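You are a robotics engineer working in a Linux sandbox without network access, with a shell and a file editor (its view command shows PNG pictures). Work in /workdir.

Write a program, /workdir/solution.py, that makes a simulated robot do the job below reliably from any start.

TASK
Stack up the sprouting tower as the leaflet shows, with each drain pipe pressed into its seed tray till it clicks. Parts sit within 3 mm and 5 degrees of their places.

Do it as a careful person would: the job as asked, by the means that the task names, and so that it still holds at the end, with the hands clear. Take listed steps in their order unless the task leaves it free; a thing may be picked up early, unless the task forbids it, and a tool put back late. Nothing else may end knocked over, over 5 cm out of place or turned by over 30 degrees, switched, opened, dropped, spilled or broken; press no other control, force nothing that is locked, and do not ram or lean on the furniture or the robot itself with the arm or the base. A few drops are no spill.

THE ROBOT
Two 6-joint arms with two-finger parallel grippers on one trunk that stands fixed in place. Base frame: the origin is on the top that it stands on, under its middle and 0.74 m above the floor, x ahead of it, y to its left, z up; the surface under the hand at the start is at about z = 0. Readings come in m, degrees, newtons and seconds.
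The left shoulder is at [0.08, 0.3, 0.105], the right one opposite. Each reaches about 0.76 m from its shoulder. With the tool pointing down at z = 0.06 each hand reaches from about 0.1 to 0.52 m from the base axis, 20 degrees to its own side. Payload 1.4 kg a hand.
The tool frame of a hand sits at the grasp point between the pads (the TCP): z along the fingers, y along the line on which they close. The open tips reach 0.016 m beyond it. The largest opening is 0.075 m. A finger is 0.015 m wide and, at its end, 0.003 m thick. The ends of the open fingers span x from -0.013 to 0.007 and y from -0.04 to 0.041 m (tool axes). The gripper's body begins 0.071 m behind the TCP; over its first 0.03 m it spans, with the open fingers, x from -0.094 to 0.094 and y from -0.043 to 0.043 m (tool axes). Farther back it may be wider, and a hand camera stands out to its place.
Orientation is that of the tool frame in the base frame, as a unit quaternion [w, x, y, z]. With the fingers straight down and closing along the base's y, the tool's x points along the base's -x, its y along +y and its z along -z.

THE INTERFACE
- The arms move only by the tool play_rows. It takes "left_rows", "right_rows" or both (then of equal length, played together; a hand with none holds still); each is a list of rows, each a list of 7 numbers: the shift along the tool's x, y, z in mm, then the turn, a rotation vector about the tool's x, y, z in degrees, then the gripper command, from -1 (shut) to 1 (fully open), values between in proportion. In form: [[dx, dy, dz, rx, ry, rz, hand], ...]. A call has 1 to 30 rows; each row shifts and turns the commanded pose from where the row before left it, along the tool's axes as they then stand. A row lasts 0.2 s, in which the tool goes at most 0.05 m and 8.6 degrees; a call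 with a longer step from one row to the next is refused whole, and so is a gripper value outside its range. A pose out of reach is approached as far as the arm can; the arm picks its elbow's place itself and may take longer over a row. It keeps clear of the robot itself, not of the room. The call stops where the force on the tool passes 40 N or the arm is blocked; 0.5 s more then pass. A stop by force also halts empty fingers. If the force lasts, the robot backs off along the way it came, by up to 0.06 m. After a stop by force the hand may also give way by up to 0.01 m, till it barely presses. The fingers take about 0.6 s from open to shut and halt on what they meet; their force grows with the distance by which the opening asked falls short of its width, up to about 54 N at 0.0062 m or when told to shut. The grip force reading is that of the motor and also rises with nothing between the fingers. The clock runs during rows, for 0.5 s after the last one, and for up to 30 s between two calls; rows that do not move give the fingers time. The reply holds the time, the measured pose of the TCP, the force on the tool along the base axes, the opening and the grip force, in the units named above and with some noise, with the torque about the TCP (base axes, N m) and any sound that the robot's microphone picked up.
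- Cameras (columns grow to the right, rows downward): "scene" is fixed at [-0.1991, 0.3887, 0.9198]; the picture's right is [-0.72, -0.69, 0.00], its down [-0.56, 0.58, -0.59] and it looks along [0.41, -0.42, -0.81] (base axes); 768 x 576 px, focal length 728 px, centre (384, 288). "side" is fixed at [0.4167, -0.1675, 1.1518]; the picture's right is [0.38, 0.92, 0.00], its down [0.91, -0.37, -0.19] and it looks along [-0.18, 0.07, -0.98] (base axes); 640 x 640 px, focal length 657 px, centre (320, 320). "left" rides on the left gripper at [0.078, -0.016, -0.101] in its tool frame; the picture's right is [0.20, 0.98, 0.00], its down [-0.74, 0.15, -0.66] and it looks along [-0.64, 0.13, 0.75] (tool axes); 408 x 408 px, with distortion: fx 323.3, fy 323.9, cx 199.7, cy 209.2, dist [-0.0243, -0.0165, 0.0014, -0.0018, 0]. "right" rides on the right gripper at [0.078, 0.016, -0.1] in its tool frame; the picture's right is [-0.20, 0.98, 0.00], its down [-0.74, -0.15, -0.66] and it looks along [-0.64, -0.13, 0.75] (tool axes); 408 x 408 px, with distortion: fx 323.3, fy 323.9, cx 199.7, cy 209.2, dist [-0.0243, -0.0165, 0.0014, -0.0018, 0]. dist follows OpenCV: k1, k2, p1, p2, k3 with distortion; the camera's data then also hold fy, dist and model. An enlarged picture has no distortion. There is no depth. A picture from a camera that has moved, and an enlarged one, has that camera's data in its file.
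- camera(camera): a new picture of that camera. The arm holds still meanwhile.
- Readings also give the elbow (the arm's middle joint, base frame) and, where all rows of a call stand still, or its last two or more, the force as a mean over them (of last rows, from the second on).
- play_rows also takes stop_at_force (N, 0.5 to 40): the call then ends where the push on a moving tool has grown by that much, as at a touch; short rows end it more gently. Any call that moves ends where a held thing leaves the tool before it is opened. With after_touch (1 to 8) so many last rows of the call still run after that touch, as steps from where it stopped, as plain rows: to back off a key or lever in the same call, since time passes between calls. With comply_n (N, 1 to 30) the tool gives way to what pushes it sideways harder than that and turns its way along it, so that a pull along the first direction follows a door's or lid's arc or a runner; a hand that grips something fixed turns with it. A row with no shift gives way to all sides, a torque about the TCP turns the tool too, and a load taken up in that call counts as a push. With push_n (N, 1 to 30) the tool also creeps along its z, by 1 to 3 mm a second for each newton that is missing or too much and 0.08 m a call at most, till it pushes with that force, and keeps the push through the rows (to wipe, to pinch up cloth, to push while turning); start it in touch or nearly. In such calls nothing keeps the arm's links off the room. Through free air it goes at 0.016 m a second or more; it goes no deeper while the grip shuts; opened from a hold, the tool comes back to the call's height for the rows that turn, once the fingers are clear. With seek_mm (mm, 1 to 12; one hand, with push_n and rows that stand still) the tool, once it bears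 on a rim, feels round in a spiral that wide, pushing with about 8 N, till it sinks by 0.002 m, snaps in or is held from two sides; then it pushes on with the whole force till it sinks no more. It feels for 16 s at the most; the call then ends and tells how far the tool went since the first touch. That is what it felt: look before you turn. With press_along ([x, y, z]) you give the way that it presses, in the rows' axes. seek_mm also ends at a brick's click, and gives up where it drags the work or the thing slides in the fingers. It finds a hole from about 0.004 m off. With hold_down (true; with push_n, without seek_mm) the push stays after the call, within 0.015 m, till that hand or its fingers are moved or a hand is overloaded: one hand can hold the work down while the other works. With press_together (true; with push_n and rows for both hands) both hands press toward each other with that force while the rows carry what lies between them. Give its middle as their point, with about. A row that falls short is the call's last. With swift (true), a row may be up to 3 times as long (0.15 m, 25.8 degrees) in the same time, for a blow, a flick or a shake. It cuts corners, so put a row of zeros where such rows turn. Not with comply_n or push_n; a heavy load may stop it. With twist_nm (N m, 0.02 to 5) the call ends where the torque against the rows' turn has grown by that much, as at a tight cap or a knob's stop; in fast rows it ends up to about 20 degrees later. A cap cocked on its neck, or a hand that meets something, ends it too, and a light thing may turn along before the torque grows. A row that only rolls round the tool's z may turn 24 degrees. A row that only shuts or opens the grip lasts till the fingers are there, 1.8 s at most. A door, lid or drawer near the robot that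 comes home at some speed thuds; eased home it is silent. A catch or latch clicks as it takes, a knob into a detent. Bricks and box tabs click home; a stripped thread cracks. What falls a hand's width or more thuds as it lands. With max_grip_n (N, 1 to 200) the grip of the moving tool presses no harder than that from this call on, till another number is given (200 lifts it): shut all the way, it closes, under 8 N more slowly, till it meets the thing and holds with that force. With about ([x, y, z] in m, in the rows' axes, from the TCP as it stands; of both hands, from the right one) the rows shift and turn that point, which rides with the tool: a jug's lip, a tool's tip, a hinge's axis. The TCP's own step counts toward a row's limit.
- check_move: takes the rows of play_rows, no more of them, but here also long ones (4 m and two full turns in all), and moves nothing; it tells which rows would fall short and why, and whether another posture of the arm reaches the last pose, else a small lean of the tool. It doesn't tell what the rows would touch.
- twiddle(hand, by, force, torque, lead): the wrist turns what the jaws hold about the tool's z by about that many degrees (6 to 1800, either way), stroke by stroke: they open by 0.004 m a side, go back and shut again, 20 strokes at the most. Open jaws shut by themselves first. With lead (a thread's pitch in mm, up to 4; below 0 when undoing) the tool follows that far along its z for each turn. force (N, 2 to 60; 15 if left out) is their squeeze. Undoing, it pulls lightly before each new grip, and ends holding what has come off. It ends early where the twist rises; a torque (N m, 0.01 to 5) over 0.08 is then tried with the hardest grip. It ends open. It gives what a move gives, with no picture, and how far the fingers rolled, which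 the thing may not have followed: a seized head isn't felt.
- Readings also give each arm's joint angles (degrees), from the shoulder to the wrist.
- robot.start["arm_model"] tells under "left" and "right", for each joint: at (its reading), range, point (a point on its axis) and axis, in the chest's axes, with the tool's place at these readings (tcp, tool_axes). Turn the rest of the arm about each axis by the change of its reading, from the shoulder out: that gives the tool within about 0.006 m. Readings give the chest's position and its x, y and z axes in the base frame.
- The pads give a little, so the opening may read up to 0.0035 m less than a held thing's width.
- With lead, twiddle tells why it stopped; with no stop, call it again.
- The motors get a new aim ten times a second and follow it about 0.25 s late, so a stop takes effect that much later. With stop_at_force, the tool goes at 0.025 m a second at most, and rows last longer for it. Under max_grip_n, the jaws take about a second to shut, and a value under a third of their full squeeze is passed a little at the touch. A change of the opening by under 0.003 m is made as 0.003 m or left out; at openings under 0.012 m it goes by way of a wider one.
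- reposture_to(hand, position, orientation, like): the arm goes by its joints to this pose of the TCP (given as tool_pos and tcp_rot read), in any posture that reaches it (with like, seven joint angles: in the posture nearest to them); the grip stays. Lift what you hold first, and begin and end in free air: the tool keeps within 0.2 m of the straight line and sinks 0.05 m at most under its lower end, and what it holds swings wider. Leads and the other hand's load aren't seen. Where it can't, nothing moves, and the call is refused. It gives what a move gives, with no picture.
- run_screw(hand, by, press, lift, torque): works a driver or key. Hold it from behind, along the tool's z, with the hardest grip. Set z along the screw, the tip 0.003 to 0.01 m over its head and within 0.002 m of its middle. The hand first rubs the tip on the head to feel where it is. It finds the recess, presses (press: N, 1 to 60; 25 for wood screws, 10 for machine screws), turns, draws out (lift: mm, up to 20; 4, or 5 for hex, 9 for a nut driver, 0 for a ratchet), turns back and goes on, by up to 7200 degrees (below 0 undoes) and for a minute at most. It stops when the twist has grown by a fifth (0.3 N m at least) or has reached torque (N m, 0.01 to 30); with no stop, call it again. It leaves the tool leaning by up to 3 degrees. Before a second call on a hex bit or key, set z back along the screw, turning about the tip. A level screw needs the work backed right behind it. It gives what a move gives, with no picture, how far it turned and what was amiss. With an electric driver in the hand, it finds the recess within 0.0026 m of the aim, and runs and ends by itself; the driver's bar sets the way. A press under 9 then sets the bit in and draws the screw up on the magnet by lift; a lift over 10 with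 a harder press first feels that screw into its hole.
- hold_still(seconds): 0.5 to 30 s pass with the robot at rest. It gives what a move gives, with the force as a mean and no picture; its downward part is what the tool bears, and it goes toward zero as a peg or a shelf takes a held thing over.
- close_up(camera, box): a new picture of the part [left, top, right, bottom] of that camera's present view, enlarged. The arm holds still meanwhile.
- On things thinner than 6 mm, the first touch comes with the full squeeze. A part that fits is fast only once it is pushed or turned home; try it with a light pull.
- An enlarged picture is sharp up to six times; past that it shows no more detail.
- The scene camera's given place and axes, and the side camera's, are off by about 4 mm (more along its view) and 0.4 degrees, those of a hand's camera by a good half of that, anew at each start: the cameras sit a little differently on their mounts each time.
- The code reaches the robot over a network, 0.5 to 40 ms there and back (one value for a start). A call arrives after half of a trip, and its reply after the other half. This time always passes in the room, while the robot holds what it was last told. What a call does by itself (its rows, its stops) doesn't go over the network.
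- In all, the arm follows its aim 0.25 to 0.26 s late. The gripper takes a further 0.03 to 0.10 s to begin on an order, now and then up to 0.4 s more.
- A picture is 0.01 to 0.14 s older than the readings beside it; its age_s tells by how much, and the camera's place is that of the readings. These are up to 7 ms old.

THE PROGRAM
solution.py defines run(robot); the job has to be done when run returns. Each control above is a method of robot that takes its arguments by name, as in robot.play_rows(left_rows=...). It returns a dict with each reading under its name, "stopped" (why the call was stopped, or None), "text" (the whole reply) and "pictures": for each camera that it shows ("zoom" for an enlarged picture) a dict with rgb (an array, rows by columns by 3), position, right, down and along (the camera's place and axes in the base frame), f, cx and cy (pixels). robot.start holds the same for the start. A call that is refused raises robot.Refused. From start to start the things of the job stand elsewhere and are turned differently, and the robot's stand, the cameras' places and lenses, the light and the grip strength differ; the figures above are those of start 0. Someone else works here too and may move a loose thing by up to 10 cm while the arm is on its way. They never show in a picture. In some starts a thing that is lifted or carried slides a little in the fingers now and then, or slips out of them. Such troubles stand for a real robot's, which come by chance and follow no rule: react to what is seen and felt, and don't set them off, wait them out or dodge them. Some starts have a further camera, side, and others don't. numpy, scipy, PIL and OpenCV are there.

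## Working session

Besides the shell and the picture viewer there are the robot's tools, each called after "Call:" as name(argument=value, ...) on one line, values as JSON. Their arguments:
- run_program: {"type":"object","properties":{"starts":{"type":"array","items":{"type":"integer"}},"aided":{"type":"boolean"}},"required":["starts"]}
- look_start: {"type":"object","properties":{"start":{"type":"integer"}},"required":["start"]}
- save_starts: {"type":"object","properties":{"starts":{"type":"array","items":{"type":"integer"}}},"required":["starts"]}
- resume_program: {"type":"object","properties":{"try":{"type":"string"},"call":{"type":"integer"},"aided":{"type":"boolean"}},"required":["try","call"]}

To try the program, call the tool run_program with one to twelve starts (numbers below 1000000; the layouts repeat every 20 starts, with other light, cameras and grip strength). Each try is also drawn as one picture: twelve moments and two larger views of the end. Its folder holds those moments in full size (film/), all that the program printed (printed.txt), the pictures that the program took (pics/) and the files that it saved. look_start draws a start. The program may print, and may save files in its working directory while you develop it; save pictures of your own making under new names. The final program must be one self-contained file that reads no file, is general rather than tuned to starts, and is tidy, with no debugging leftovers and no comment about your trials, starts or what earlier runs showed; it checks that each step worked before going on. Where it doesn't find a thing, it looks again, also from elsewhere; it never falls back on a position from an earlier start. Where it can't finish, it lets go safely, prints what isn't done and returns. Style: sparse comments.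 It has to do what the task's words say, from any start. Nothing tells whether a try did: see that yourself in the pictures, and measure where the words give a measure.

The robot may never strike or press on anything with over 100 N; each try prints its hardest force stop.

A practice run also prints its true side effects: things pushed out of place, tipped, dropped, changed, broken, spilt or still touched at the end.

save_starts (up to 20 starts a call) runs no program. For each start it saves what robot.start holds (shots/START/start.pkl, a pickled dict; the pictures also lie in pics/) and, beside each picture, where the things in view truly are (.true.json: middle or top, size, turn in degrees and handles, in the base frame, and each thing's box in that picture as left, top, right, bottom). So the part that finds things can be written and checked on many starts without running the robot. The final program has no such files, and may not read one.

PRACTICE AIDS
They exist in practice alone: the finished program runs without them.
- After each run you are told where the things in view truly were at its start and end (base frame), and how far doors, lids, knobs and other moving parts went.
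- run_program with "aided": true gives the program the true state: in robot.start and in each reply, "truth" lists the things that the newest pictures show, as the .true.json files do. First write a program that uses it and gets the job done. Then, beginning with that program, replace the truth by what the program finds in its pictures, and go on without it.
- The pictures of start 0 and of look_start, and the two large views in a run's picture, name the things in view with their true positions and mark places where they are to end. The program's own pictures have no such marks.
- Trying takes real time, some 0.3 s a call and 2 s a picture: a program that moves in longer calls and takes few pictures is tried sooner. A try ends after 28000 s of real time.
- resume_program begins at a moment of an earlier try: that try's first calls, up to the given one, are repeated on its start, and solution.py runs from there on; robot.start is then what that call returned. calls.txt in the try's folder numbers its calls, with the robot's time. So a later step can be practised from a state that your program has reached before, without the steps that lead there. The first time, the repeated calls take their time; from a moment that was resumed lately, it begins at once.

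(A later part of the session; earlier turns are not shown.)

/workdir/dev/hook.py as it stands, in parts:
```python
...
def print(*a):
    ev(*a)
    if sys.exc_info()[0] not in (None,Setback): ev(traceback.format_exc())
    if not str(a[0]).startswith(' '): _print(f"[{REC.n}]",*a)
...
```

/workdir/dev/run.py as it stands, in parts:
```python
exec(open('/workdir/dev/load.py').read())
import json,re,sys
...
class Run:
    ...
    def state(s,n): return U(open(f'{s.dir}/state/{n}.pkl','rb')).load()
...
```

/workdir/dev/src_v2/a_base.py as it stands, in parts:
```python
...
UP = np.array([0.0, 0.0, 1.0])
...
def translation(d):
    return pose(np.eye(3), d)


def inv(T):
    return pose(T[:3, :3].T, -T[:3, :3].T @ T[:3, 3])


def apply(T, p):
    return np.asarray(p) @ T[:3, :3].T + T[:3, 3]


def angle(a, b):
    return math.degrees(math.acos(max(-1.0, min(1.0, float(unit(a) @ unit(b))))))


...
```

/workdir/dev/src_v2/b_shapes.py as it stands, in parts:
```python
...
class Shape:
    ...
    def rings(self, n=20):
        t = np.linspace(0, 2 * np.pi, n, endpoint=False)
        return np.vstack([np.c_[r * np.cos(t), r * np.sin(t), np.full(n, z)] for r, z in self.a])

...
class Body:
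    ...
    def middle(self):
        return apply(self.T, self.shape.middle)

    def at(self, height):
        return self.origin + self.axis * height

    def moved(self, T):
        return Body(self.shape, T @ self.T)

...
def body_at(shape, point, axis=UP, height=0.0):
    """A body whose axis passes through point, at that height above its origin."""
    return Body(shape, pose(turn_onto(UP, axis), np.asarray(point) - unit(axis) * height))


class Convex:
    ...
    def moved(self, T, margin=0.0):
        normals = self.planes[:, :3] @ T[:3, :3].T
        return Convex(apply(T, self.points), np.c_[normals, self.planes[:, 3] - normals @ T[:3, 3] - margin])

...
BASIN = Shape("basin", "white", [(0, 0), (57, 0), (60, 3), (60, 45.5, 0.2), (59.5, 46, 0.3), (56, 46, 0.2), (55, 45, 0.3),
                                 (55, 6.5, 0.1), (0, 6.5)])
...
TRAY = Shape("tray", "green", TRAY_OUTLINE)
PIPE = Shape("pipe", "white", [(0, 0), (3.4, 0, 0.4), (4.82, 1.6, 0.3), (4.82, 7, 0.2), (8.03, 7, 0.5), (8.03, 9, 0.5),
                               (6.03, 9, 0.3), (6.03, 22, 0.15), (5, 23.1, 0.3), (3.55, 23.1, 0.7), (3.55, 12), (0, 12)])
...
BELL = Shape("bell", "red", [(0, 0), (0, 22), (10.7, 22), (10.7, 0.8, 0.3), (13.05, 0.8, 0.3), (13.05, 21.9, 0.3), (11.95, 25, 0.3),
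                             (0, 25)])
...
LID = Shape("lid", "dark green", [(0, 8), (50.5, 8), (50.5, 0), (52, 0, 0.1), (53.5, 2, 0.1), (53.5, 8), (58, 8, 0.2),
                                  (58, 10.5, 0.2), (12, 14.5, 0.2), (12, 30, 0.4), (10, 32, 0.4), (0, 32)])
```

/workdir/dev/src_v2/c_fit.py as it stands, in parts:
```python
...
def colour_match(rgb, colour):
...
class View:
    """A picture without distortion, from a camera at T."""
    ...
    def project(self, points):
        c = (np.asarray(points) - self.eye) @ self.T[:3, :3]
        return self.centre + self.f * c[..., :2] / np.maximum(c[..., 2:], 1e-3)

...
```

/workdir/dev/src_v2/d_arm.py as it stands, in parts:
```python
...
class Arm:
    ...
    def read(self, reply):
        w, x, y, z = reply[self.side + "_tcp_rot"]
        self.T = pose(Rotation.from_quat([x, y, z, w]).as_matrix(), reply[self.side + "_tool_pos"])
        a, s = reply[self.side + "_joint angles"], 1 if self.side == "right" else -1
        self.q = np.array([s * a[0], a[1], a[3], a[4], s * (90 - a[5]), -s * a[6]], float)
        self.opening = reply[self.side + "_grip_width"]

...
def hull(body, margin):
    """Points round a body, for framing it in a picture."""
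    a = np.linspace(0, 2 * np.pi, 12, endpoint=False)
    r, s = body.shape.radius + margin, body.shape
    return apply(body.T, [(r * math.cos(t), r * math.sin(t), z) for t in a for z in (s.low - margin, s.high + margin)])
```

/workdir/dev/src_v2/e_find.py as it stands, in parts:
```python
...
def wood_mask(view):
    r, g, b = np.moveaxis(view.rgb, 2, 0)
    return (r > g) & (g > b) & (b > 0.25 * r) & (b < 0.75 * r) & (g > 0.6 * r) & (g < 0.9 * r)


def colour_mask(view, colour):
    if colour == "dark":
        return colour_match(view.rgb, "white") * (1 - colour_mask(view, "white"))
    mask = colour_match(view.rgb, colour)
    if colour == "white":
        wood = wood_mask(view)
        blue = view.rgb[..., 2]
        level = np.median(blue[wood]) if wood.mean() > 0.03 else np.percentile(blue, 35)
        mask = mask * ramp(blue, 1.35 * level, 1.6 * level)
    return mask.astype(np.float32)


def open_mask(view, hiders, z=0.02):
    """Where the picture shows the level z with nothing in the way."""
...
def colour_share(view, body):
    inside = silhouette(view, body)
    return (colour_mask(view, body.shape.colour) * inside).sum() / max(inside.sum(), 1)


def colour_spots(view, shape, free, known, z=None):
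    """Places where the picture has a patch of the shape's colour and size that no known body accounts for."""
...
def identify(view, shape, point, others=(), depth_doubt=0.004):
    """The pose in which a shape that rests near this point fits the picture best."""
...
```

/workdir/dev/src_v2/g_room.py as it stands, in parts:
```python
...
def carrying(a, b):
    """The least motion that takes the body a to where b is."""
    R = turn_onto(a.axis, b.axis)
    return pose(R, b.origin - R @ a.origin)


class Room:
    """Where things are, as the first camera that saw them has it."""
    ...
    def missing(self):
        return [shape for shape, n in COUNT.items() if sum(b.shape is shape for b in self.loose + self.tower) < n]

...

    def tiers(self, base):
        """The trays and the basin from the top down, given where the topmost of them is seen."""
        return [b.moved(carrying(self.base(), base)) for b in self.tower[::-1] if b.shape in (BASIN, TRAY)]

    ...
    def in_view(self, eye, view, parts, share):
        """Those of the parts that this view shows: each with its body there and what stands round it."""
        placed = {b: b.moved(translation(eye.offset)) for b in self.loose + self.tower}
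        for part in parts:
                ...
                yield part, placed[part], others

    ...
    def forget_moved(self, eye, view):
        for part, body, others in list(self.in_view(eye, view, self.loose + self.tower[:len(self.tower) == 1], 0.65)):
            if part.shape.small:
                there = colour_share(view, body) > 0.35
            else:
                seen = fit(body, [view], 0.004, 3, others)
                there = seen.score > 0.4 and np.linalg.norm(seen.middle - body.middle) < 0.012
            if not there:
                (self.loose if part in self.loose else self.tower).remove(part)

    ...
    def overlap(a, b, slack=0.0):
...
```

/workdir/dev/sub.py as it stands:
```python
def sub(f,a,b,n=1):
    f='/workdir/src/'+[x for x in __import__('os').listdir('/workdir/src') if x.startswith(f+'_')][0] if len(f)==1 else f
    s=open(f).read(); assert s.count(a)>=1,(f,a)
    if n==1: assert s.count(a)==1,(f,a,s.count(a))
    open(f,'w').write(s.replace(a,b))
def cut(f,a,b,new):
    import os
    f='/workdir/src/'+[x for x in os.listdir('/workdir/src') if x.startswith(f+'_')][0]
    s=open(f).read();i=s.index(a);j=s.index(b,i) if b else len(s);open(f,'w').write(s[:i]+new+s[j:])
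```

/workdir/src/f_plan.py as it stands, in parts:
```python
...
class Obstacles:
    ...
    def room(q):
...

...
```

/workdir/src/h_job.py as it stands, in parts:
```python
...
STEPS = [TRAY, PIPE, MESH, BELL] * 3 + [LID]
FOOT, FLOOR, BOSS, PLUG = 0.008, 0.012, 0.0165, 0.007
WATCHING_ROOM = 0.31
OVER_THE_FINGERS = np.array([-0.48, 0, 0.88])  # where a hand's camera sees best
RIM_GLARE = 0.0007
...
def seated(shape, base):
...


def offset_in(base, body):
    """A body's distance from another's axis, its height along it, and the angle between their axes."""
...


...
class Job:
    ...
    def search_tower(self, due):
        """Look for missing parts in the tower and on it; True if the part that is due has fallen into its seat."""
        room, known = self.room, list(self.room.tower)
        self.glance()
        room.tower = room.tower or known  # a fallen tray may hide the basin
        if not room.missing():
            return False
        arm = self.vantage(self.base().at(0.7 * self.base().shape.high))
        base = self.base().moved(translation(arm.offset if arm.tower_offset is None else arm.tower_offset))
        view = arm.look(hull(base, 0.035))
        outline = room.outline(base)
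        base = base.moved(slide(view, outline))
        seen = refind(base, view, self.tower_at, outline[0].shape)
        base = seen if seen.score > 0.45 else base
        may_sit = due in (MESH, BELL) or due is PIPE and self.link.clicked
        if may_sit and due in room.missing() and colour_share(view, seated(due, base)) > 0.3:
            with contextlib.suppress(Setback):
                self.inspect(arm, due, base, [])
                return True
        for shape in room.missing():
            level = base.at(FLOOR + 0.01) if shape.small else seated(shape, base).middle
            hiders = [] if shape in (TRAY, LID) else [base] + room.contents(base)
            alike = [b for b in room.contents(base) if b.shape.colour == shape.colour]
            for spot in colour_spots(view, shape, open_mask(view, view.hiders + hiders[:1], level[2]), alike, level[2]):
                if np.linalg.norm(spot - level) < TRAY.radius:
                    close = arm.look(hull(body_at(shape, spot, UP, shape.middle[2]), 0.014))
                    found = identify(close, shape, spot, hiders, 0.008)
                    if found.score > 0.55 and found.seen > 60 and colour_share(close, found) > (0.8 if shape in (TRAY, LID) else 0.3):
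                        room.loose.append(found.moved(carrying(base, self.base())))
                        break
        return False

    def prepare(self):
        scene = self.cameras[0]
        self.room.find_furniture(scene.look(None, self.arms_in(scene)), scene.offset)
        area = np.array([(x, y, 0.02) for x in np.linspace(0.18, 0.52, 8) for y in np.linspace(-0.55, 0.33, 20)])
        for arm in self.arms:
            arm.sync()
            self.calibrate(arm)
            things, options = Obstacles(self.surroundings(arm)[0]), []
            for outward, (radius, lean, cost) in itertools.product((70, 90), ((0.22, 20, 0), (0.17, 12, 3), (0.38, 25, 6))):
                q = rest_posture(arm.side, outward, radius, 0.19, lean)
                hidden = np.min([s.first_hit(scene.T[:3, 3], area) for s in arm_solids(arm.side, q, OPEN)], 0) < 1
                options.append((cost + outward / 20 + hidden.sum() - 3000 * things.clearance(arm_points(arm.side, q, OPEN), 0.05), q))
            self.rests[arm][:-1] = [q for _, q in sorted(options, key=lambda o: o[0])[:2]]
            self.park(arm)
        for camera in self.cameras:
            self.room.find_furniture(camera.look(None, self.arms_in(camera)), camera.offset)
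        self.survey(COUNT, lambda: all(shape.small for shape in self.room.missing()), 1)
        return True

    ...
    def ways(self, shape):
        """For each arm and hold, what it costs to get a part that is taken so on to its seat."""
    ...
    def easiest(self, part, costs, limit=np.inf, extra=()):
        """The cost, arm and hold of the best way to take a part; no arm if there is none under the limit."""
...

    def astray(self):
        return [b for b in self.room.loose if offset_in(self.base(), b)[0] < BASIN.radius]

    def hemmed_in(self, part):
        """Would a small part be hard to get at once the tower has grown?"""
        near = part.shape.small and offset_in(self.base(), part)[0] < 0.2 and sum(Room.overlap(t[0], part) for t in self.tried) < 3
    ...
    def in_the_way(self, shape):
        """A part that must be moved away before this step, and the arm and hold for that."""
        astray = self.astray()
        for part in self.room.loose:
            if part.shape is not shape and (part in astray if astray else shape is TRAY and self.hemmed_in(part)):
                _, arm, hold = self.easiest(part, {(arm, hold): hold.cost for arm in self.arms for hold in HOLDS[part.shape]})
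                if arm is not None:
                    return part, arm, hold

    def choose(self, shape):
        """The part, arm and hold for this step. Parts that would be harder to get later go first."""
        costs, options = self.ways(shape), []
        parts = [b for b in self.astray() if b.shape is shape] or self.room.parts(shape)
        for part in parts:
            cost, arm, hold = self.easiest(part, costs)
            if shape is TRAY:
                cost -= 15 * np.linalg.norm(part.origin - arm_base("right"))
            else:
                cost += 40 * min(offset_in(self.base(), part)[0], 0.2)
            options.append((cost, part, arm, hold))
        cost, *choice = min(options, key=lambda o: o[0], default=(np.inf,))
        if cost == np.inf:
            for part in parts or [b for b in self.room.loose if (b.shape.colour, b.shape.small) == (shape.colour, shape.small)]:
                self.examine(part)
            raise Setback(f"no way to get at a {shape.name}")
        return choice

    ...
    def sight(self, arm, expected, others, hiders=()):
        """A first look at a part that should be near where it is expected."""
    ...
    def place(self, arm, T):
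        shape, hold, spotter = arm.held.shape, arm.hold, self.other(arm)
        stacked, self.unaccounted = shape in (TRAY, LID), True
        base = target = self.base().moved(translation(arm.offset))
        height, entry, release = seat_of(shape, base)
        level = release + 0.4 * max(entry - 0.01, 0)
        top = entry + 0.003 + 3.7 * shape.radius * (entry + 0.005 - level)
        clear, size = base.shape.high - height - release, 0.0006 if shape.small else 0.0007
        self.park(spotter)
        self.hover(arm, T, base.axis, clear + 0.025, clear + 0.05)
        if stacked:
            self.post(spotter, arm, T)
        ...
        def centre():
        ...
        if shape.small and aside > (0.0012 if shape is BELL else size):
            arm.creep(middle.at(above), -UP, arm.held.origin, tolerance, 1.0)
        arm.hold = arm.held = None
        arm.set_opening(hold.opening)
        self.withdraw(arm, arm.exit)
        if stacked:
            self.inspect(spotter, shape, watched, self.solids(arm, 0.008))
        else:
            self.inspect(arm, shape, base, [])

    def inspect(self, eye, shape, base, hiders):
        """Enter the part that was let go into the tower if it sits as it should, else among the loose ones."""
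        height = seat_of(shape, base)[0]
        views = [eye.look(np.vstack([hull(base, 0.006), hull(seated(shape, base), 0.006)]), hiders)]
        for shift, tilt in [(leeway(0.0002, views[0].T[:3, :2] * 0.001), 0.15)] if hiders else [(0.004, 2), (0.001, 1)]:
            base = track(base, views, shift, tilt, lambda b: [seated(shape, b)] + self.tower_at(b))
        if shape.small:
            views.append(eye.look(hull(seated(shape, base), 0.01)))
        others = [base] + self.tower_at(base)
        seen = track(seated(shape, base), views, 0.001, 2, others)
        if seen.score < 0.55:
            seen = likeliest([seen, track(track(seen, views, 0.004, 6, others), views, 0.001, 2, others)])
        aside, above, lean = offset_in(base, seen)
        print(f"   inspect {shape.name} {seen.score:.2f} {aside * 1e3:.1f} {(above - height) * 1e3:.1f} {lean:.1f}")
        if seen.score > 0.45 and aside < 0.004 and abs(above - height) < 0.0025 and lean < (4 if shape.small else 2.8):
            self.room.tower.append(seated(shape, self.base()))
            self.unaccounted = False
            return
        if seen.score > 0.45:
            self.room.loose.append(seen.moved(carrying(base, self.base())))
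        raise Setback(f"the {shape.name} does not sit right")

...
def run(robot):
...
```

View /tmp/m.png

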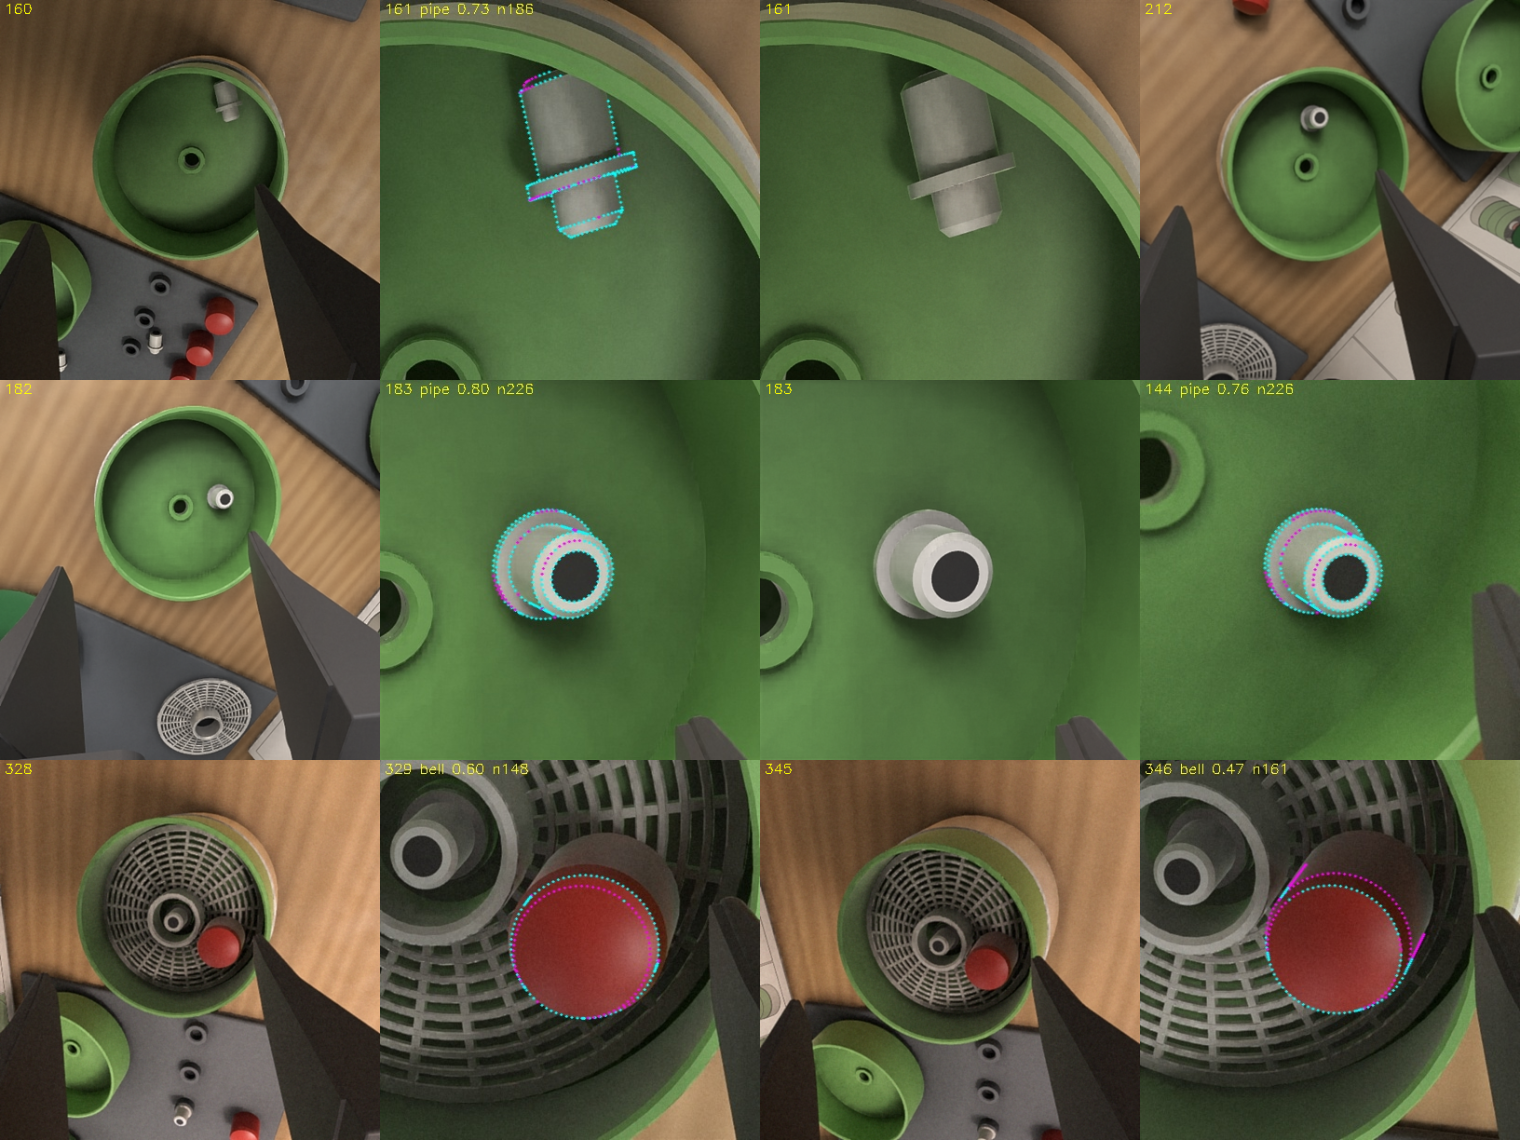

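```bash
cd /workdir && cat > /tmp/e2.py <<'E'
import sys;sys.path.insert(0,'/workdir/dev')
from sub import sub
sub('e','''        wood = wood_mask(view)
        blue = view.rgb[..., 2]
        level = np.median(blue[wood]) if wood.mean() > 0.03 else np.percentile(blue, 35)
''','''        wood, blue = wood_mask(view), view.rgb[..., 2]
        on_table = wood.mean() > 0.03 and colour_match(view.rgb, "green").mean() < 0.6
        level = np.median(blue[wood]) if on_table else np.percentile(blue, 35)
''')
sub('g','''    def tiers(self, base):''','''    def astray(self):
        """The loose parts that lie in the tower or on it."""
        return [b for b in self.loose if self.tower and np.linalg.norm((b.origin - self.tower[0].origin)[:2]) < BASIN.radius]

    def tiers(self, base):''')
sub('g','''        for part, body, others in list(self.in_view(eye, view, self.loose + self.tower[:len(self.tower) == 1], 0.65)):
''','''        parts = [b for b in self.loose if not (b.shape.small and b in self.astray())] + self.tower[:len(self.tower) == 1]
        for part, body, others in list(self.in_view(eye, view, parts, 0.65)):
''')
sub('h','''    def astray(self):
        return [b for b in self.room.loose if offset_in(self.base(), b)[0] < BASIN.radius]

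''','')
sub('h','astray = self.astray()','astray = self.room.astray()')
sub('h','for b in self.astray() if','for b in self.room.astray() if')
sub('h','''        room.tower = room.tower or known  # a fallen tray may hide the basin
        if not room.missing():
''','''        room.tower = room.tower or known  # a fallen tray may hide the basin
        self.unaccounted = bool(room.missing() or room.astray())
        if not room.missing():
''')
sub('h','''        for shape in room.missing():
            level = base.at(FLOOR + 0.01) if shape.small else seated(shape, base).middle
            hiders = [] if shape in (TRAY, LID) else [base] + room.contents(base)
            alike = [b for b in room.contents(base) if b.shape.colour == shape.colour]
            for spot in colour_spots(view, shape, open_mask(view, view.hiders + hiders[:1], level[2]), alike, level[2]):
                if np.linalg.norm(spot - level) < TRAY.radius:
                    close = arm.look(hull(body_at(shape, spot, UP, shape.middle[2]), 0.014))
                    found = identify(close, shape, spot, hiders, 0.008)
                    if found.score > 0.55 and found.seen > 60 and colour_share(close, found) > (0.8 if shape in (TRAY, LID) else 0.3):
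                        room.loose.append(found.moved(carrying(base, self.base())))
                        break
        return False
''','''        for shape in room.missing():
            found = self.find_in(arm, shape, base) if shape.small else self.find_on(arm, view, shape, base)
            if found:
                room.loose.append(found.moved(carrying(base, self.base())))
        return False

    def spots_over(self, view, shape, base, level):
        """Patches of a part's colour at some height in the tower's top tier."""
        alike = [b for b in self.room.contents(base) if b.shape.colour == shape.colour]
        free = open_mask(view, view.hiders + [base] * (shape not in (TRAY, LID)), level[2])
        return [p for p in colour_spots(view, shape, free, alike, level[2]) if np.linalg.norm(p - level) < TRAY.radius]

    def find_in(self, arm, shape, base):
        """A small part that has fallen into the tower's top tier."""
        view, contents = arm.look(hull(base, -0.003)), self.room.contents(base)
        floor = base.at(FLOOR + MESH_FLOOR * (len(contents) > 1) if base.shape is TRAY else BASIN_FLOOR)
        for spot in self.spots_over(view, shape, base, floor + base.axis * shape.middle[2])[:3]:
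            seen = self.sight(arm, body_at(shape, spot, base.axis, shape.middle[2]), [base] + contents)
            if seen and not any(b.shape is shape and Room.overlap(b, seen) for b in contents):
                ray, gap = view.eye - seen.middle, ((apply(seen.T, shape.rings()) - floor) @ base.axis).min()
                return seen.moved(translation(-ray * gap / (ray @ base.axis)))

    def find_on(self, arm, view, shape, base):
        """A large part that lies near its seat."""
        hiders = [] if shape in (TRAY, LID) else [base] + self.room.contents(base)
        for spot in self.spots_over(view, shape, base, seated(shape, base).middle):
            close = arm.look(hull(body_at(shape, spot, UP, shape.middle[2]), 0.014))
            found = identify(close, shape, spot, hiders, 0.008)
            if found.score > 0.55 and found.seen > 60 and colour_share(close, found) > (0.3 if hiders else 0.8):
                return found
''')
sub('h','''FOOT, FLOOR, BOSS, PLUG = 0.008, 0.012, 0.0165, 0.007
''','''FOOT, FLOOR, BOSS, PLUG = 0.008, 0.012, 0.0165, 0.007
BASIN_FLOOR, MESH_FLOOR = 0.0065, 0.005
''')
sub('h','''        stacked, self.unaccounted = shape in (TRAY, LID), True
''','''        stacked, unaccounted, self.unaccounted = shape in (TRAY, LID), self.unaccounted, True
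''')
sub('h','''            self.inspect(arm, shape, base, [])

''','''            self.inspect(arm, shape, base, [])
        self.unaccounted = unaccounted

''')
sub('h','''            self.room.tower.append(seated(shape, self.base()))
            self.unaccounted = False
''','''            self.room.tower.append(seated(shape, self.base()))
''')
E
python3 /tmp/e2.py; sed -n '/^class Body/,/^class Convex/p' src/b_shapes.py | head -40; cat > dev/stray.py <<'E'
exec(open('/workdir/dev/run.py').read())
def crop(v,box,size=408):
    x0,y0,x1,y1=box;s=size/(x1-x0)
    rgb=cv2.warpAffine(v.rgb,np.array([[s,0,-x0*s+0.5*s-0.5],[0,s,-y0*s+0.5*s-0.5]]),(size,size),flags=cv2.INTER_CUBIC,borderMode=cv2.BORDER_REPLICATE)
    return View(dict(rgb=rgb,f=v.f*s,cx=(v.centre[0]-x0)*s,cy=(v.centre[1]-y0)*s),v.T,v.hiders)
for name,n,shape,truth in (('033_start12',160,PIPE,(-8,-44)),('033_start35',212,PIPE,(-21,23)),('033_start43',182,PIPE,(23,20)),('033_start56',143,PIPE,0),('033_start67',328,BELL,(-31,7)),('033_start67',345,BELL,(-31,7))):
    r=Run(name);st=max(k for k in (int(os.path.basename(f)[:-4]) for f in glob.glob(r.dir+'/state/*.pkl')) if k<n)
    job=r.state(st);arm=job.right;v=r.view(n);v.rgb*=np.float32(arm.camera.gains)
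    base=[f['out'] for f in r.fits if f['caller']=='refind' and f['n']==[n]][0]
    def look(points,hiders=()):
        uv=v.project(points);h=(uv.max(0)-uv.min(0)).max()/2;m=(uv.max(0)+uv.min(0))/2
        return crop(v,[*(m-h),*(m+h)])
    arm.look=look
    print(name,'green',colour_match(look(hull(base,-0.003)).rgb,'green').mean().round(2))
    for s in (PIPE,BELL):
        f=job.find_in(arm,s,base)
        print('   ',s.name,f and (np.round(apply(inv(base.T),f.middle)*1e3,1),round(angle(f.axis,base.axis))),truth if s is shape else '')
        if f:
            b=f.moved(carrying(base,job.base()));job.room.loose.append(b);job.tried=[];arm.held=None
            c,a,h=job.easiest(b,job.ways(s));print('      ',np.round((b.middle-job.base().origin)*1e3),round(c,1),a and a.side,h and h.use)
E
python3 dev/stray.py
```

```text
class Body:
    """A shape at a pose; the turn about its own axis has no meaning."""

    def __init__(self, shape, T):
        self.shape, self.T, self.extent = shape, T, shape.extent

    @property
    def origin(self):
        return self.T[:3, 3]

    @property
    def axis(self):
        return self.T[:3, 2]

    @property
    def middle(self):
        return apply(self.T, self.shape.middle)

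    def at(self, height):
        return self.origin + self.axis * height

    def moved(self, T):
        return Body(self.shape, T @ self.T)

    def first_hit(self, eye, points):
        back = inv(self.T)
        return self.shape.first_hit(apply(back, eye), apply(back, points))

    def distance(self, points):
        return self.shape.distance((points - self.origin) @ self.T[:3, :3])


def turn_onto(a, b):
    axis = np.cross(a, b)
    return rot(axis if np.linalg.norm(axis) > 1e-9 else np.cross(a, [0.6, 0.8, 0.01]), angle(a, b))


def body_at(shape, point, axis=UP, height=0.0):
    """A body whose axis passes through point, at that height above its origin."""
    return Body(shape, pose(turn_onto(UP, axis), np.asarray(point) - unit(axis) * height))
033_start12 green 0.81
    pipe None (-8, -44)
    bell None 
033_start35 green 0.79
    pipe None (-21, 23)
    bell None 
033_start43 green 0.8
    pipe None (23, 20)
    bell None 
033_start56 green 0.81
    pipe None 0
    bell None 
033_start67 green 0.23
    pipe None 
    bell None (-31, 7)
033_start67 green 0.25
    pipe None 
    bell None (-31, 7)
```

```bash
cd /workdir && ls && wc -l src/*.py && cat dev/stray.py && diff -rq src dev/src_v2
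```

```text
__pycache__
build.sh
dev
ev.sh
events.txt
mont.py
pics
runs
shots
show.py
solution.py
src
start0
   140 src/a_base.py
   214 src/b_shapes.py
   293 src/c_fit.py
   252 src/d_arm.py
   205 src/e_find.py
   229 src/f_plan.py
   185 src/g_room.py
   900 src/h_job.py
  2418 total
exec(open('/workdir/dev/run.py').read())
def crop(v,box,size=408):
    x0,y0,x1,y1=box;s=size/(x1-x0)
    rgb=cv2.warpAffine(v.rgb,np.array([[s,0,-x0*s+0.5*s-0.5],[0,s,-y0*s+0.5*s-0.5]]),(size,size),flags=cv2.INTER_CUBIC,borderMode=cv2.BORDER_REPLICATE)
    return View(dict(rgb=rgb,f=v.f*s,cx=(v.centre[0]-x0)*s,cy=(v.centre[1]-y0)*s),v.T,v.hiders)
for name,n,shape,truth in (('033_start12',160,PIPE,(-8,-44)),('033_start35',212,PIPE,(-21,23)),('033_start43',182,PIPE,(23,20)),('033_start56',143,PIPE,0),('033_start67',328,BELL,(-31,7)),('033_start67',345,BELL,(-31,7))):
    r=Run(name);st=max(k for k in (int(os.path.basename(f)[:-4]) for f in glob.glob(r.dir+'/state/*.pkl')) if k<n)
    job=r.state(st);arm=job.right;v=r.view(n);v.rgb*=np.float32(arm.camera.gains)
    base=[f['out'] for f in r.fits if f['caller']=='refind' and f['n']==[n]][0]
    def look(points,hiders=()):
        uv=v.project(points);h=(uv.max(0)-uv.min(0)).max()/2;m=(uv.max(0)+uv.min(0))/2
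        return crop(v,[*(m-h),*(m+h)])
    arm.look=look
    print(name,'green',colour_match(look(hull(base,-0.003)).rgb,'green').mean().round(2))
    for s in (PIPE,BELL):
        f=job.find_in(arm,s,base)
        print('   ',s.name,f and (np.round(apply(inv(base.T),f.middle)*1e3,1),round(angle(f.axis,base.axis))),truth if s is shape else '')
        if f:
            b=f.moved(carrying(base,job.base()));job.room.loose.append(b);job.tried=[];arm.held=None
            c,a,h=job.easiest(b,job.ways(s));print('      ',np.round((b.middle-job.base().origin)*1e3),round(c,1),a and a.side,h and h.use)
Files src/e_find.py and dev/src_v2/e_find.py differ
Files src/f_plan.py and dev/src_v2/f_plan.py differ
Files src/g_room.py and dev/src_v2/g_room.py differ
Files src/h_job.py and dev/src_v2/h_job.py differ
```

```bash
cd /workdir && diff -ru dev/src_v2 src
```

```text
diff -ru dev/src_v2/e_find.py src/e_find.py
--- dev/src_v2/e_find.py	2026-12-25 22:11:47.418081029 +0000
+++ src/e_find.py	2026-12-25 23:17:35.495476812 +0000
@@ -19,9 +19,9 @@
         return colour_match(view.rgb, "white") * (1 - colour_mask(view, "white"))
     mask = colour_match(view.rgb, colour)
     if colour == "white":
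-        wood = wood_mask(view)
-        blue = view.rgb[..., 2]
-        level = np.median(blue[wood]) if wood.mean() > 0.03 else np.percentile(blue, 35)
+        wood, blue = wood_mask(view), view.rgb[..., 2]
+        on_table = wood.mean() > 0.03 and colour_match(view.rgb, "green").mean() < 0.6
+        level = np.median(blue[wood]) if on_table else np.percentile(blue, 35)
         mask = mask * ramp(blue, 1.35 * level, 1.6 * level)
     return mask.astype(np.float32)
 
diff -ru dev/src_v2/f_plan.py src/f_plan.py
--- dev/src_v2/f_plan.py	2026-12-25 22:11:47.418171279 +0000
+++ src/f_plan.py	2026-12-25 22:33:47.005553841 +0000
@@ -197,11 +197,12 @@
     return body.axis * np.sign(body.axis[2]) if abs(body.axis[2]) > 0.9 else UP
 
 
-def best_pose(side, held, body, way, lifts, opening, things, supports, step=10, least=3.0, eye=None):
+def best_pose(side, held, body, way, lifts, opening, things, supports, step=10, least=3.0, eye=None, berth=0.0):
     """The best tool pose for having `held` (in the tool's frame) where `body` is, coming in along `way`.
 
     The tool must get there, and to the first of the `lifts` before it, with no change of lean and with `least` degrees
-    left to each joint. An eye on the tool must see the body on the way. Gives (cost, pose).
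+    left to each joint. An eye on the tool must see the body on the way. Behind its fingers, the hand should give
+    the things that wide a berth. Gives (cost, pose).
     """
     y = np.cross(UP, body.axis) if abs(body.axis[2]) < 0.9 else np.cross(body.axis, [1.0, 0, 0])
     level = pose(np.c_[unit(np.cross(y, body.axis)), unit(y), body.axis], body.origin)
@@ -222,5 +223,7 @@
             room = things.clearance(balls + [*way * lift, 0], room)
         if room > 0.0005 and (eye is None or things.hide(apply(T, eye) + way * 0.02, body.middle) < 0.3):
             cost += 3 * (1 - room / 0.008) ** 2 + (0 if eye is None else 8 * things.hide(apply(T, eye), body.middle))
+            if berth:
+                cost += 5 * (1 - things.clearance(balls[balls[:, 3] > 0.002], berth) / berth) ** 2
             cheapest = min(cheapest, (cost, T), key=lambda b: b[0])
     return cheapest
diff -ru dev/src_v2/g_room.py src/g_room.py
--- dev/src_v2/g_room.py	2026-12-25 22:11:47.418217510 +0000
+++ src/g_room.py	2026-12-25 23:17:35.495933873 +0000
@@ -60,6 +60,10 @@
             raise Setback("the basin is nowhere to be seen")
         return [b for b in self.tower if b.shape in (BASIN, TRAY)][-1]
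 
+    def astray(self):
+        """The loose parts that lie in the tower or on it."""
+        return [b for b in self.loose if self.tower and np.linalg.norm((b.origin - self.tower[0].origin)[:2]) < BASIN.radius]
+
     def tiers(self, base):
         """The trays and the basin from the top down, given where the topmost of them is seen."""
         return [b.moved(carrying(self.base(), base)) for b in self.tower[::-1] if b.shape in (BASIN, TRAY)]
@@ -143,7 +147,8 @@
             eye.offset = np.clip(votes[best] @ offsets / votes[best].sum(), -0.045, 0.045)
 
     def forget_moved(self, eye, view):
-        for part, body, others in list(self.in_view(eye, view, self.loose + self.tower[:len(self.tower) == 1], 0.65)):
+        parts = [b for b in self.loose if not (b.shape.small and b in self.astray())] + self.tower[:len(self.tower) == 1]
+        for part, body, others in list(self.in_view(eye, view, parts, 0.65)):
             if part.shape.small:
                 there = colour_share(view, body) > 0.35
             else:
diff -ru dev/src_v2/h_job.py src/h_job.py
--- dev/src_v2/h_job.py	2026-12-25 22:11:47.417904999 +0000
+++ src/h_job.py	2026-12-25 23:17:35.497382894 +0000
@@ -4,6 +4,7 @@
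 
 STEPS = [TRAY, PIPE, MESH, BELL] * 3 + [LID]
 FOOT, FLOOR, BOSS, PLUG = 0.008, 0.012, 0.0165, 0.007
+BASIN_FLOOR, MESH_FLOOR = 0.0065, 0.005
 WATCHING_ROOM = 0.31
 OVER_THE_FINGERS = np.array([-0.48, 0, 0.88])  # where a hand's camera sees best
 RIM_GLARE = 0.0007
@@ -56,7 +57,7 @@
         self.cameras = [Camera(self.link, name) for name in ("scene", "side") if name in robot.start["pictures"]]
         self.rests = {arm: [rest_posture(arm.side, 35, 0.17, 0.19, 12)] for arm in self.arms}
         self.tried, self.unaccounted, self.rng = [], False, np.random.default_rng(0)
-        self.between_arms, self.watched_along = np.eye(4), np.zeros(3)
+        self.between_arms, self.watched_along, self.looked_along = np.eye(4), np.zeros(3), np.zeros(3)
 
     def other(self, arm):
         return self.left if arm is self.right else self.right
@@ -179,22 +180,23 @@
                         self.room.search(arm, view, wanted, 0.022)
 
     def vantage(self, point):
-        """Take a hand to where its camera looks down on a point with nothing in the way; gives that arm."""
+        """Take a hand to where its camera looks down on a point, from a new side and with nothing in the way; gives that arm."""
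         options = []
         for arm in self.arms:
             self.park(arm)
             target, things = point + arm.offset, Obstacles(self.surroundings(arm)[0])
-            for yaw, radius, height, lean in self.rng.uniform([-25, 0.1, 0.09, -15], [25, 0.45, 0.3, 35], (3000, 4)):
-                yaw += bearing(target - arm_base(arm.side))
-                T = pose(tool_axes(yaw, lean), arm_base(arm.side) + heading(yaw) * radius + UP * height)
-                (q, margin), eye = inverse(arm.side, T), apply(T, arm.mount[:3, 3])
-                aside = angle(target - eye, T[:3, :3] @ OVER_THE_FINGERS)
-                if margin > 4 and aside < 9:
-                    cost = (aside / 7) ** 2 + (angle(eye - target, UP) / 20) ** 2 + (np.linalg.norm(eye - target) / 0.07 - 3.7) ** 2
-                    options.append((cost + 8 * things.hide(eye, target) + self.rng.uniform(0, 1.5), arm, q))
-        for _, arm, q in sorted(options, key=lambda o: o[0])[:30]:
+            for azimuth, tilt, distance, yaw in self.rng.uniform([0, 12, 0.17, 0], [360, 55, 0.33, 360], (2500, 4)):
+                sight = rot(heading(azimuth - 90), tilt) @ -UP
+                eye, R = target - sight * distance, tool_axes(yaw, 0)
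+                R = turn_onto(R @ OVER_THE_FINGERS, sight) @ R
+                q, margin = inverse(arm.side, pose(R, eye - R @ arm.mount[:3, 3]))
+                if margin > 4:
+                    cost = (tilt / 15 - 1) ** 2 + (distance / 0.07 - 3.7) ** 2 + (q[4] / 50) ** 2 + (q[5] / 90) ** 2
+                    options.append((cost + 8 * things.hide(eye, target) + 20 * sight @ self.looked_along, arm, q, sight))
+        for _, arm, q, sight in sorted(options, key=lambda o: o[0])[:60]:
             arm.set_opening(OPEN)
             if self.visit(arm, q):
+                self.looked_along = 0.6 * self.looked_along + sight * [1, 1, 0]
                 return arm
         raise Setback("no place from which to look")
 
@@ -211,6 +213,7 @@
         room, known = self.room, list(self.room.tower)
         self.glance()
         room.tower = room.tower or known  # a fallen tray may hide the basin
+        self.unaccounted = bool(room.missing() or room.astray())
         if not room.missing():
             return False
         arm = self.vantage(self.base().at(0.7 * self.base().shape.high))
@@ -226,18 +229,36 @@
                 self.inspect(arm, due, base, [])
                 return True
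         for shape in room.missing():
-            level = base.at(FLOOR + 0.01) if shape.small else seated(shape, base).middle
-            hiders = [] if shape in (TRAY, LID) else [base] + room.contents(base)
-            alike = [b for b in room.contents(base) if b.shape.colour == shape.colour]
-            for spot in colour_spots(view, shape, open_mask(view, view.hiders + hiders[:1], level[2]), alike, level[2]):
-                if np.linalg.norm(spot - level) < TRAY.radius:
-                    close = arm.look(hull(body_at(shape, spot, UP, shape.middle[2]), 0.014))
-                    found = identify(close, shape, spot, hiders, 0.008)
-                    if found.score > 0.55 and found.seen > 60 and colour_share(close, found) > (0.8 if shape in (TRAY, LID) else 0.3):
-                        room.loose.append(found.moved(carrying(base, self.base())))
-                        break
+            found = self.find_in(arm, shape, base) if shape.small else self.find_on(arm, view, shape, base)
+            if found:
+                room.loose.append(found.moved(carrying(base, self.base())))
         return False
 
+    def spots_over(self, view, shape, base, level):
+        """Patches of a part's colour at some height in the tower's top tier."""
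+        alike = [b for b in self.room.contents(base) if b.shape.colour == shape.colour]
+        free = open_mask(view, view.hiders + [base] * (shape not in (TRAY, LID)), level[2])
+        return [p for p in colour_spots(view, shape, free, alike, level[2]) if np.linalg.norm(p - level) < TRAY.radius]
+
+    def find_in(self, arm, shape, base):
+        """A small part that has fallen into the tower's top tier."""
+        view, contents = arm.look(hull(base, -0.003)), self.room.contents(base)
+        floor = base.at(FLOOR + MESH_FLOOR * (len(contents) > 1) if base.shape is TRAY else BASIN_FLOOR)
+        for spot in self.spots_over(view, shape, base, floor + base.axis * shape.middle[2])[:3]:
+            seen = self.sight(arm, body_at(shape, spot, base.axis, shape.middle[2]), [base] + contents)
+            if seen and not any(b.shape is shape and Room.overlap(b, seen) for b in contents):
+                ray, gap = view.eye - seen.middle, ((apply(seen.T, shape.rings()) - floor) @ base.axis).min()
+                return seen.moved(translation(-ray * gap / (ray @ base.axis)))
+
+    def find_on(self, arm, view, shape, base):
+        """A large part that lies near its seat."""
+        hiders = [] if shape in (TRAY, LID) else [base] + self.room.contents(base)
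+        for spot in self.spots_over(view, shape, base, seated(shape, base).middle):
+            close = arm.look(hull(body_at(shape, spot, UP, shape.middle[2]), 0.014))
+            found = identify(close, shape, spot, hiders, 0.008)
+            if found.score > 0.55 and found.seen > 60 and colour_share(close, found) > (0.3 if hiders else 0.8):
+                return found
+
     def prepare(self):
         scene = self.cameras[0]
         self.room.find_furniture(scene.look(None, self.arms_in(scene)), scene.offset)
@@ -288,7 +309,7 @@
         things += [b.moved(translation(arm.offset)) for b in extra]
         lifts = (0.012 if part.middle[2] > 0.05 else min(0.02, 1.3 * part.extent), 0.035, 0.05)
         return best_pose(arm.side, hold.body, body, way_out(body), lifts, hold.opening, Obstacles(things), Obstacles(supports),
-                         least=least, eye=arm.mount[:3, 3] if part.shape.small else None)
+                         least=least, eye=arm.mount[:3, 3] if part.shape.small else None, berth=0.022)
 
     def ways(self, shape):
         """For each arm and hold, what it costs to get a part that is taken so on to its seat."""
@@ -311,9 +332,6 @@
                 best = min(best, (cost + self.picking(arm, part, hold, extra)[0], arm, hold), key=lambda b: b[0])
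         return best
 
-    def astray(self):
-        return [b for b in self.room.loose if offset_in(self.base(), b)[0] < BASIN.radius]
-
     def hemmed_in(self, part):
         """Would a small part be hard to get at once the tower has grown?"""
         near = part.shape.small and offset_in(self.base(), part)[0] < 0.2 and sum(Room.overlap(t[0], part) for t in self.tried) < 3
@@ -321,7 +339,7 @@
 
     def in_the_way(self, shape):
         """A part that must be moved away before this step, and the arm and hold for that."""
-        astray = self.astray()
+        astray = self.room.astray()
         for part in self.room.loose:
             if part.shape is not shape and (part in astray if astray else shape is TRAY and self.hemmed_in(part)):
                 _, arm, hold = self.easiest(part, {(arm, hold): hold.cost for arm in self.arms for hold in HOLDS[part.shape]})
@@ -331,7 +349,7 @@
     def choose(self, shape):
         """The part, arm and hold for this step. Parts that would be harder to get later go first."""
         costs, options = self.ways(shape), []
-        parts = [b for b in self.astray() if b.shape is shape] or self.room.parts(shape)
+        parts = [b for b in self.room.astray() if b.shape is shape] or self.room.parts(shape)
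         for part in parts:
             cost, arm, hold = self.easiest(part, costs)
             if shape is TRAY:
@@ -493,6 +511,7 @@
         holds = [h for h in sorted(holds, key=lambda h: h[0])[:6] if h[0] < np.inf]
         around = [Obstacles(self.surroundings(arm)[0] + [CLUTTER]) for arm in (giver, taker)]
         toward, nothing = bearing(arm_base(taker.side) - arm_base(giver.side)), Obstacles([])
+        bowls = [b.origin[:2] for b in self.room.tower[:1] + self.room.parts(TRAY)]
         for n in range(400):
             if len(options) > 12 or options and n > 120:
                 break
@@ -511,6 +530,7 @@
                 taking, T = best_pose(taker.side, hold.body, body, axis, (0.05, 0.02), hold.opening, partner, nothing, 15)
                 if T is not None and around[1].clearance(arm_points(taker.side, inverse(taker.side, T)[0], hold.opening), 0.02) >= 0.02:
                     upward = (T @ taker.mount)[2, 2]
+                    cost += 40 * max(0.17 - cdist([point[:2]], bowls).min(), 0)  # what falls into a tray is hard to get out
                     options.append((cost + giving + taking + 2 * max(upward + 0.3, 0), q, hold, inv(G) @ T))
         return min(options, key=lambda o: o[0])[1:] if options else None
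 
@@ -649,7 +669,7 @@
 
     def place(self, arm, T):
         shape, hold, spotter = arm.held.shape, arm.hold, self.other(arm)
-        stacked, self.unaccounted = shape in (TRAY, LID), True
+        stacked, unaccounted, self.unaccounted = shape in (TRAY, LID), self.unaccounted, True
         base = target = self.base().moved(translation(arm.offset))
         height, entry, release = seat_of(shape, base)
         level = release + 0.4 * max(entry - 0.01, 0)
@@ -733,6 +753,7 @@
             self.inspect(spotter, shape, watched, self.solids(arm, 0.008))
         else:
             self.inspect(arm, shape, base, [])
+        self.unaccounted = unaccounted
 
     def inspect(self, eye, shape, base, hiders):
         """Enter the part that was let go into the tower if it sits as it should, else among the loose ones."""
@@ -750,7 +771,6 @@
         print(f"   inspect {shape.name} {seen.score:.2f} {aside * 1e3:.1f} {(above - height) * 1e3:.1f} {lean:.1f}")
         if seen.score > 0.45 and aside < 0.004 and abs(above - height) < 0.0025 and lean < (4 if shape.small else 2.8):
             self.room.tower.append(seated(shape, self.base()))
-            self.unaccounted = False
             return
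         if seen.score > 0.45:
             self.room.loose.append(seen.moved(carrying(base, self.base())))
@@ -859,7 +879,7 @@
         self.set_down(arm)
 
     def add(self, shape):
-        self.tried = []
+        self.tried, self.looked_along = [], np.zeros(3)
         return self.persist(lambda: self.advance(shape), 16)
 
     def leave(self):
```

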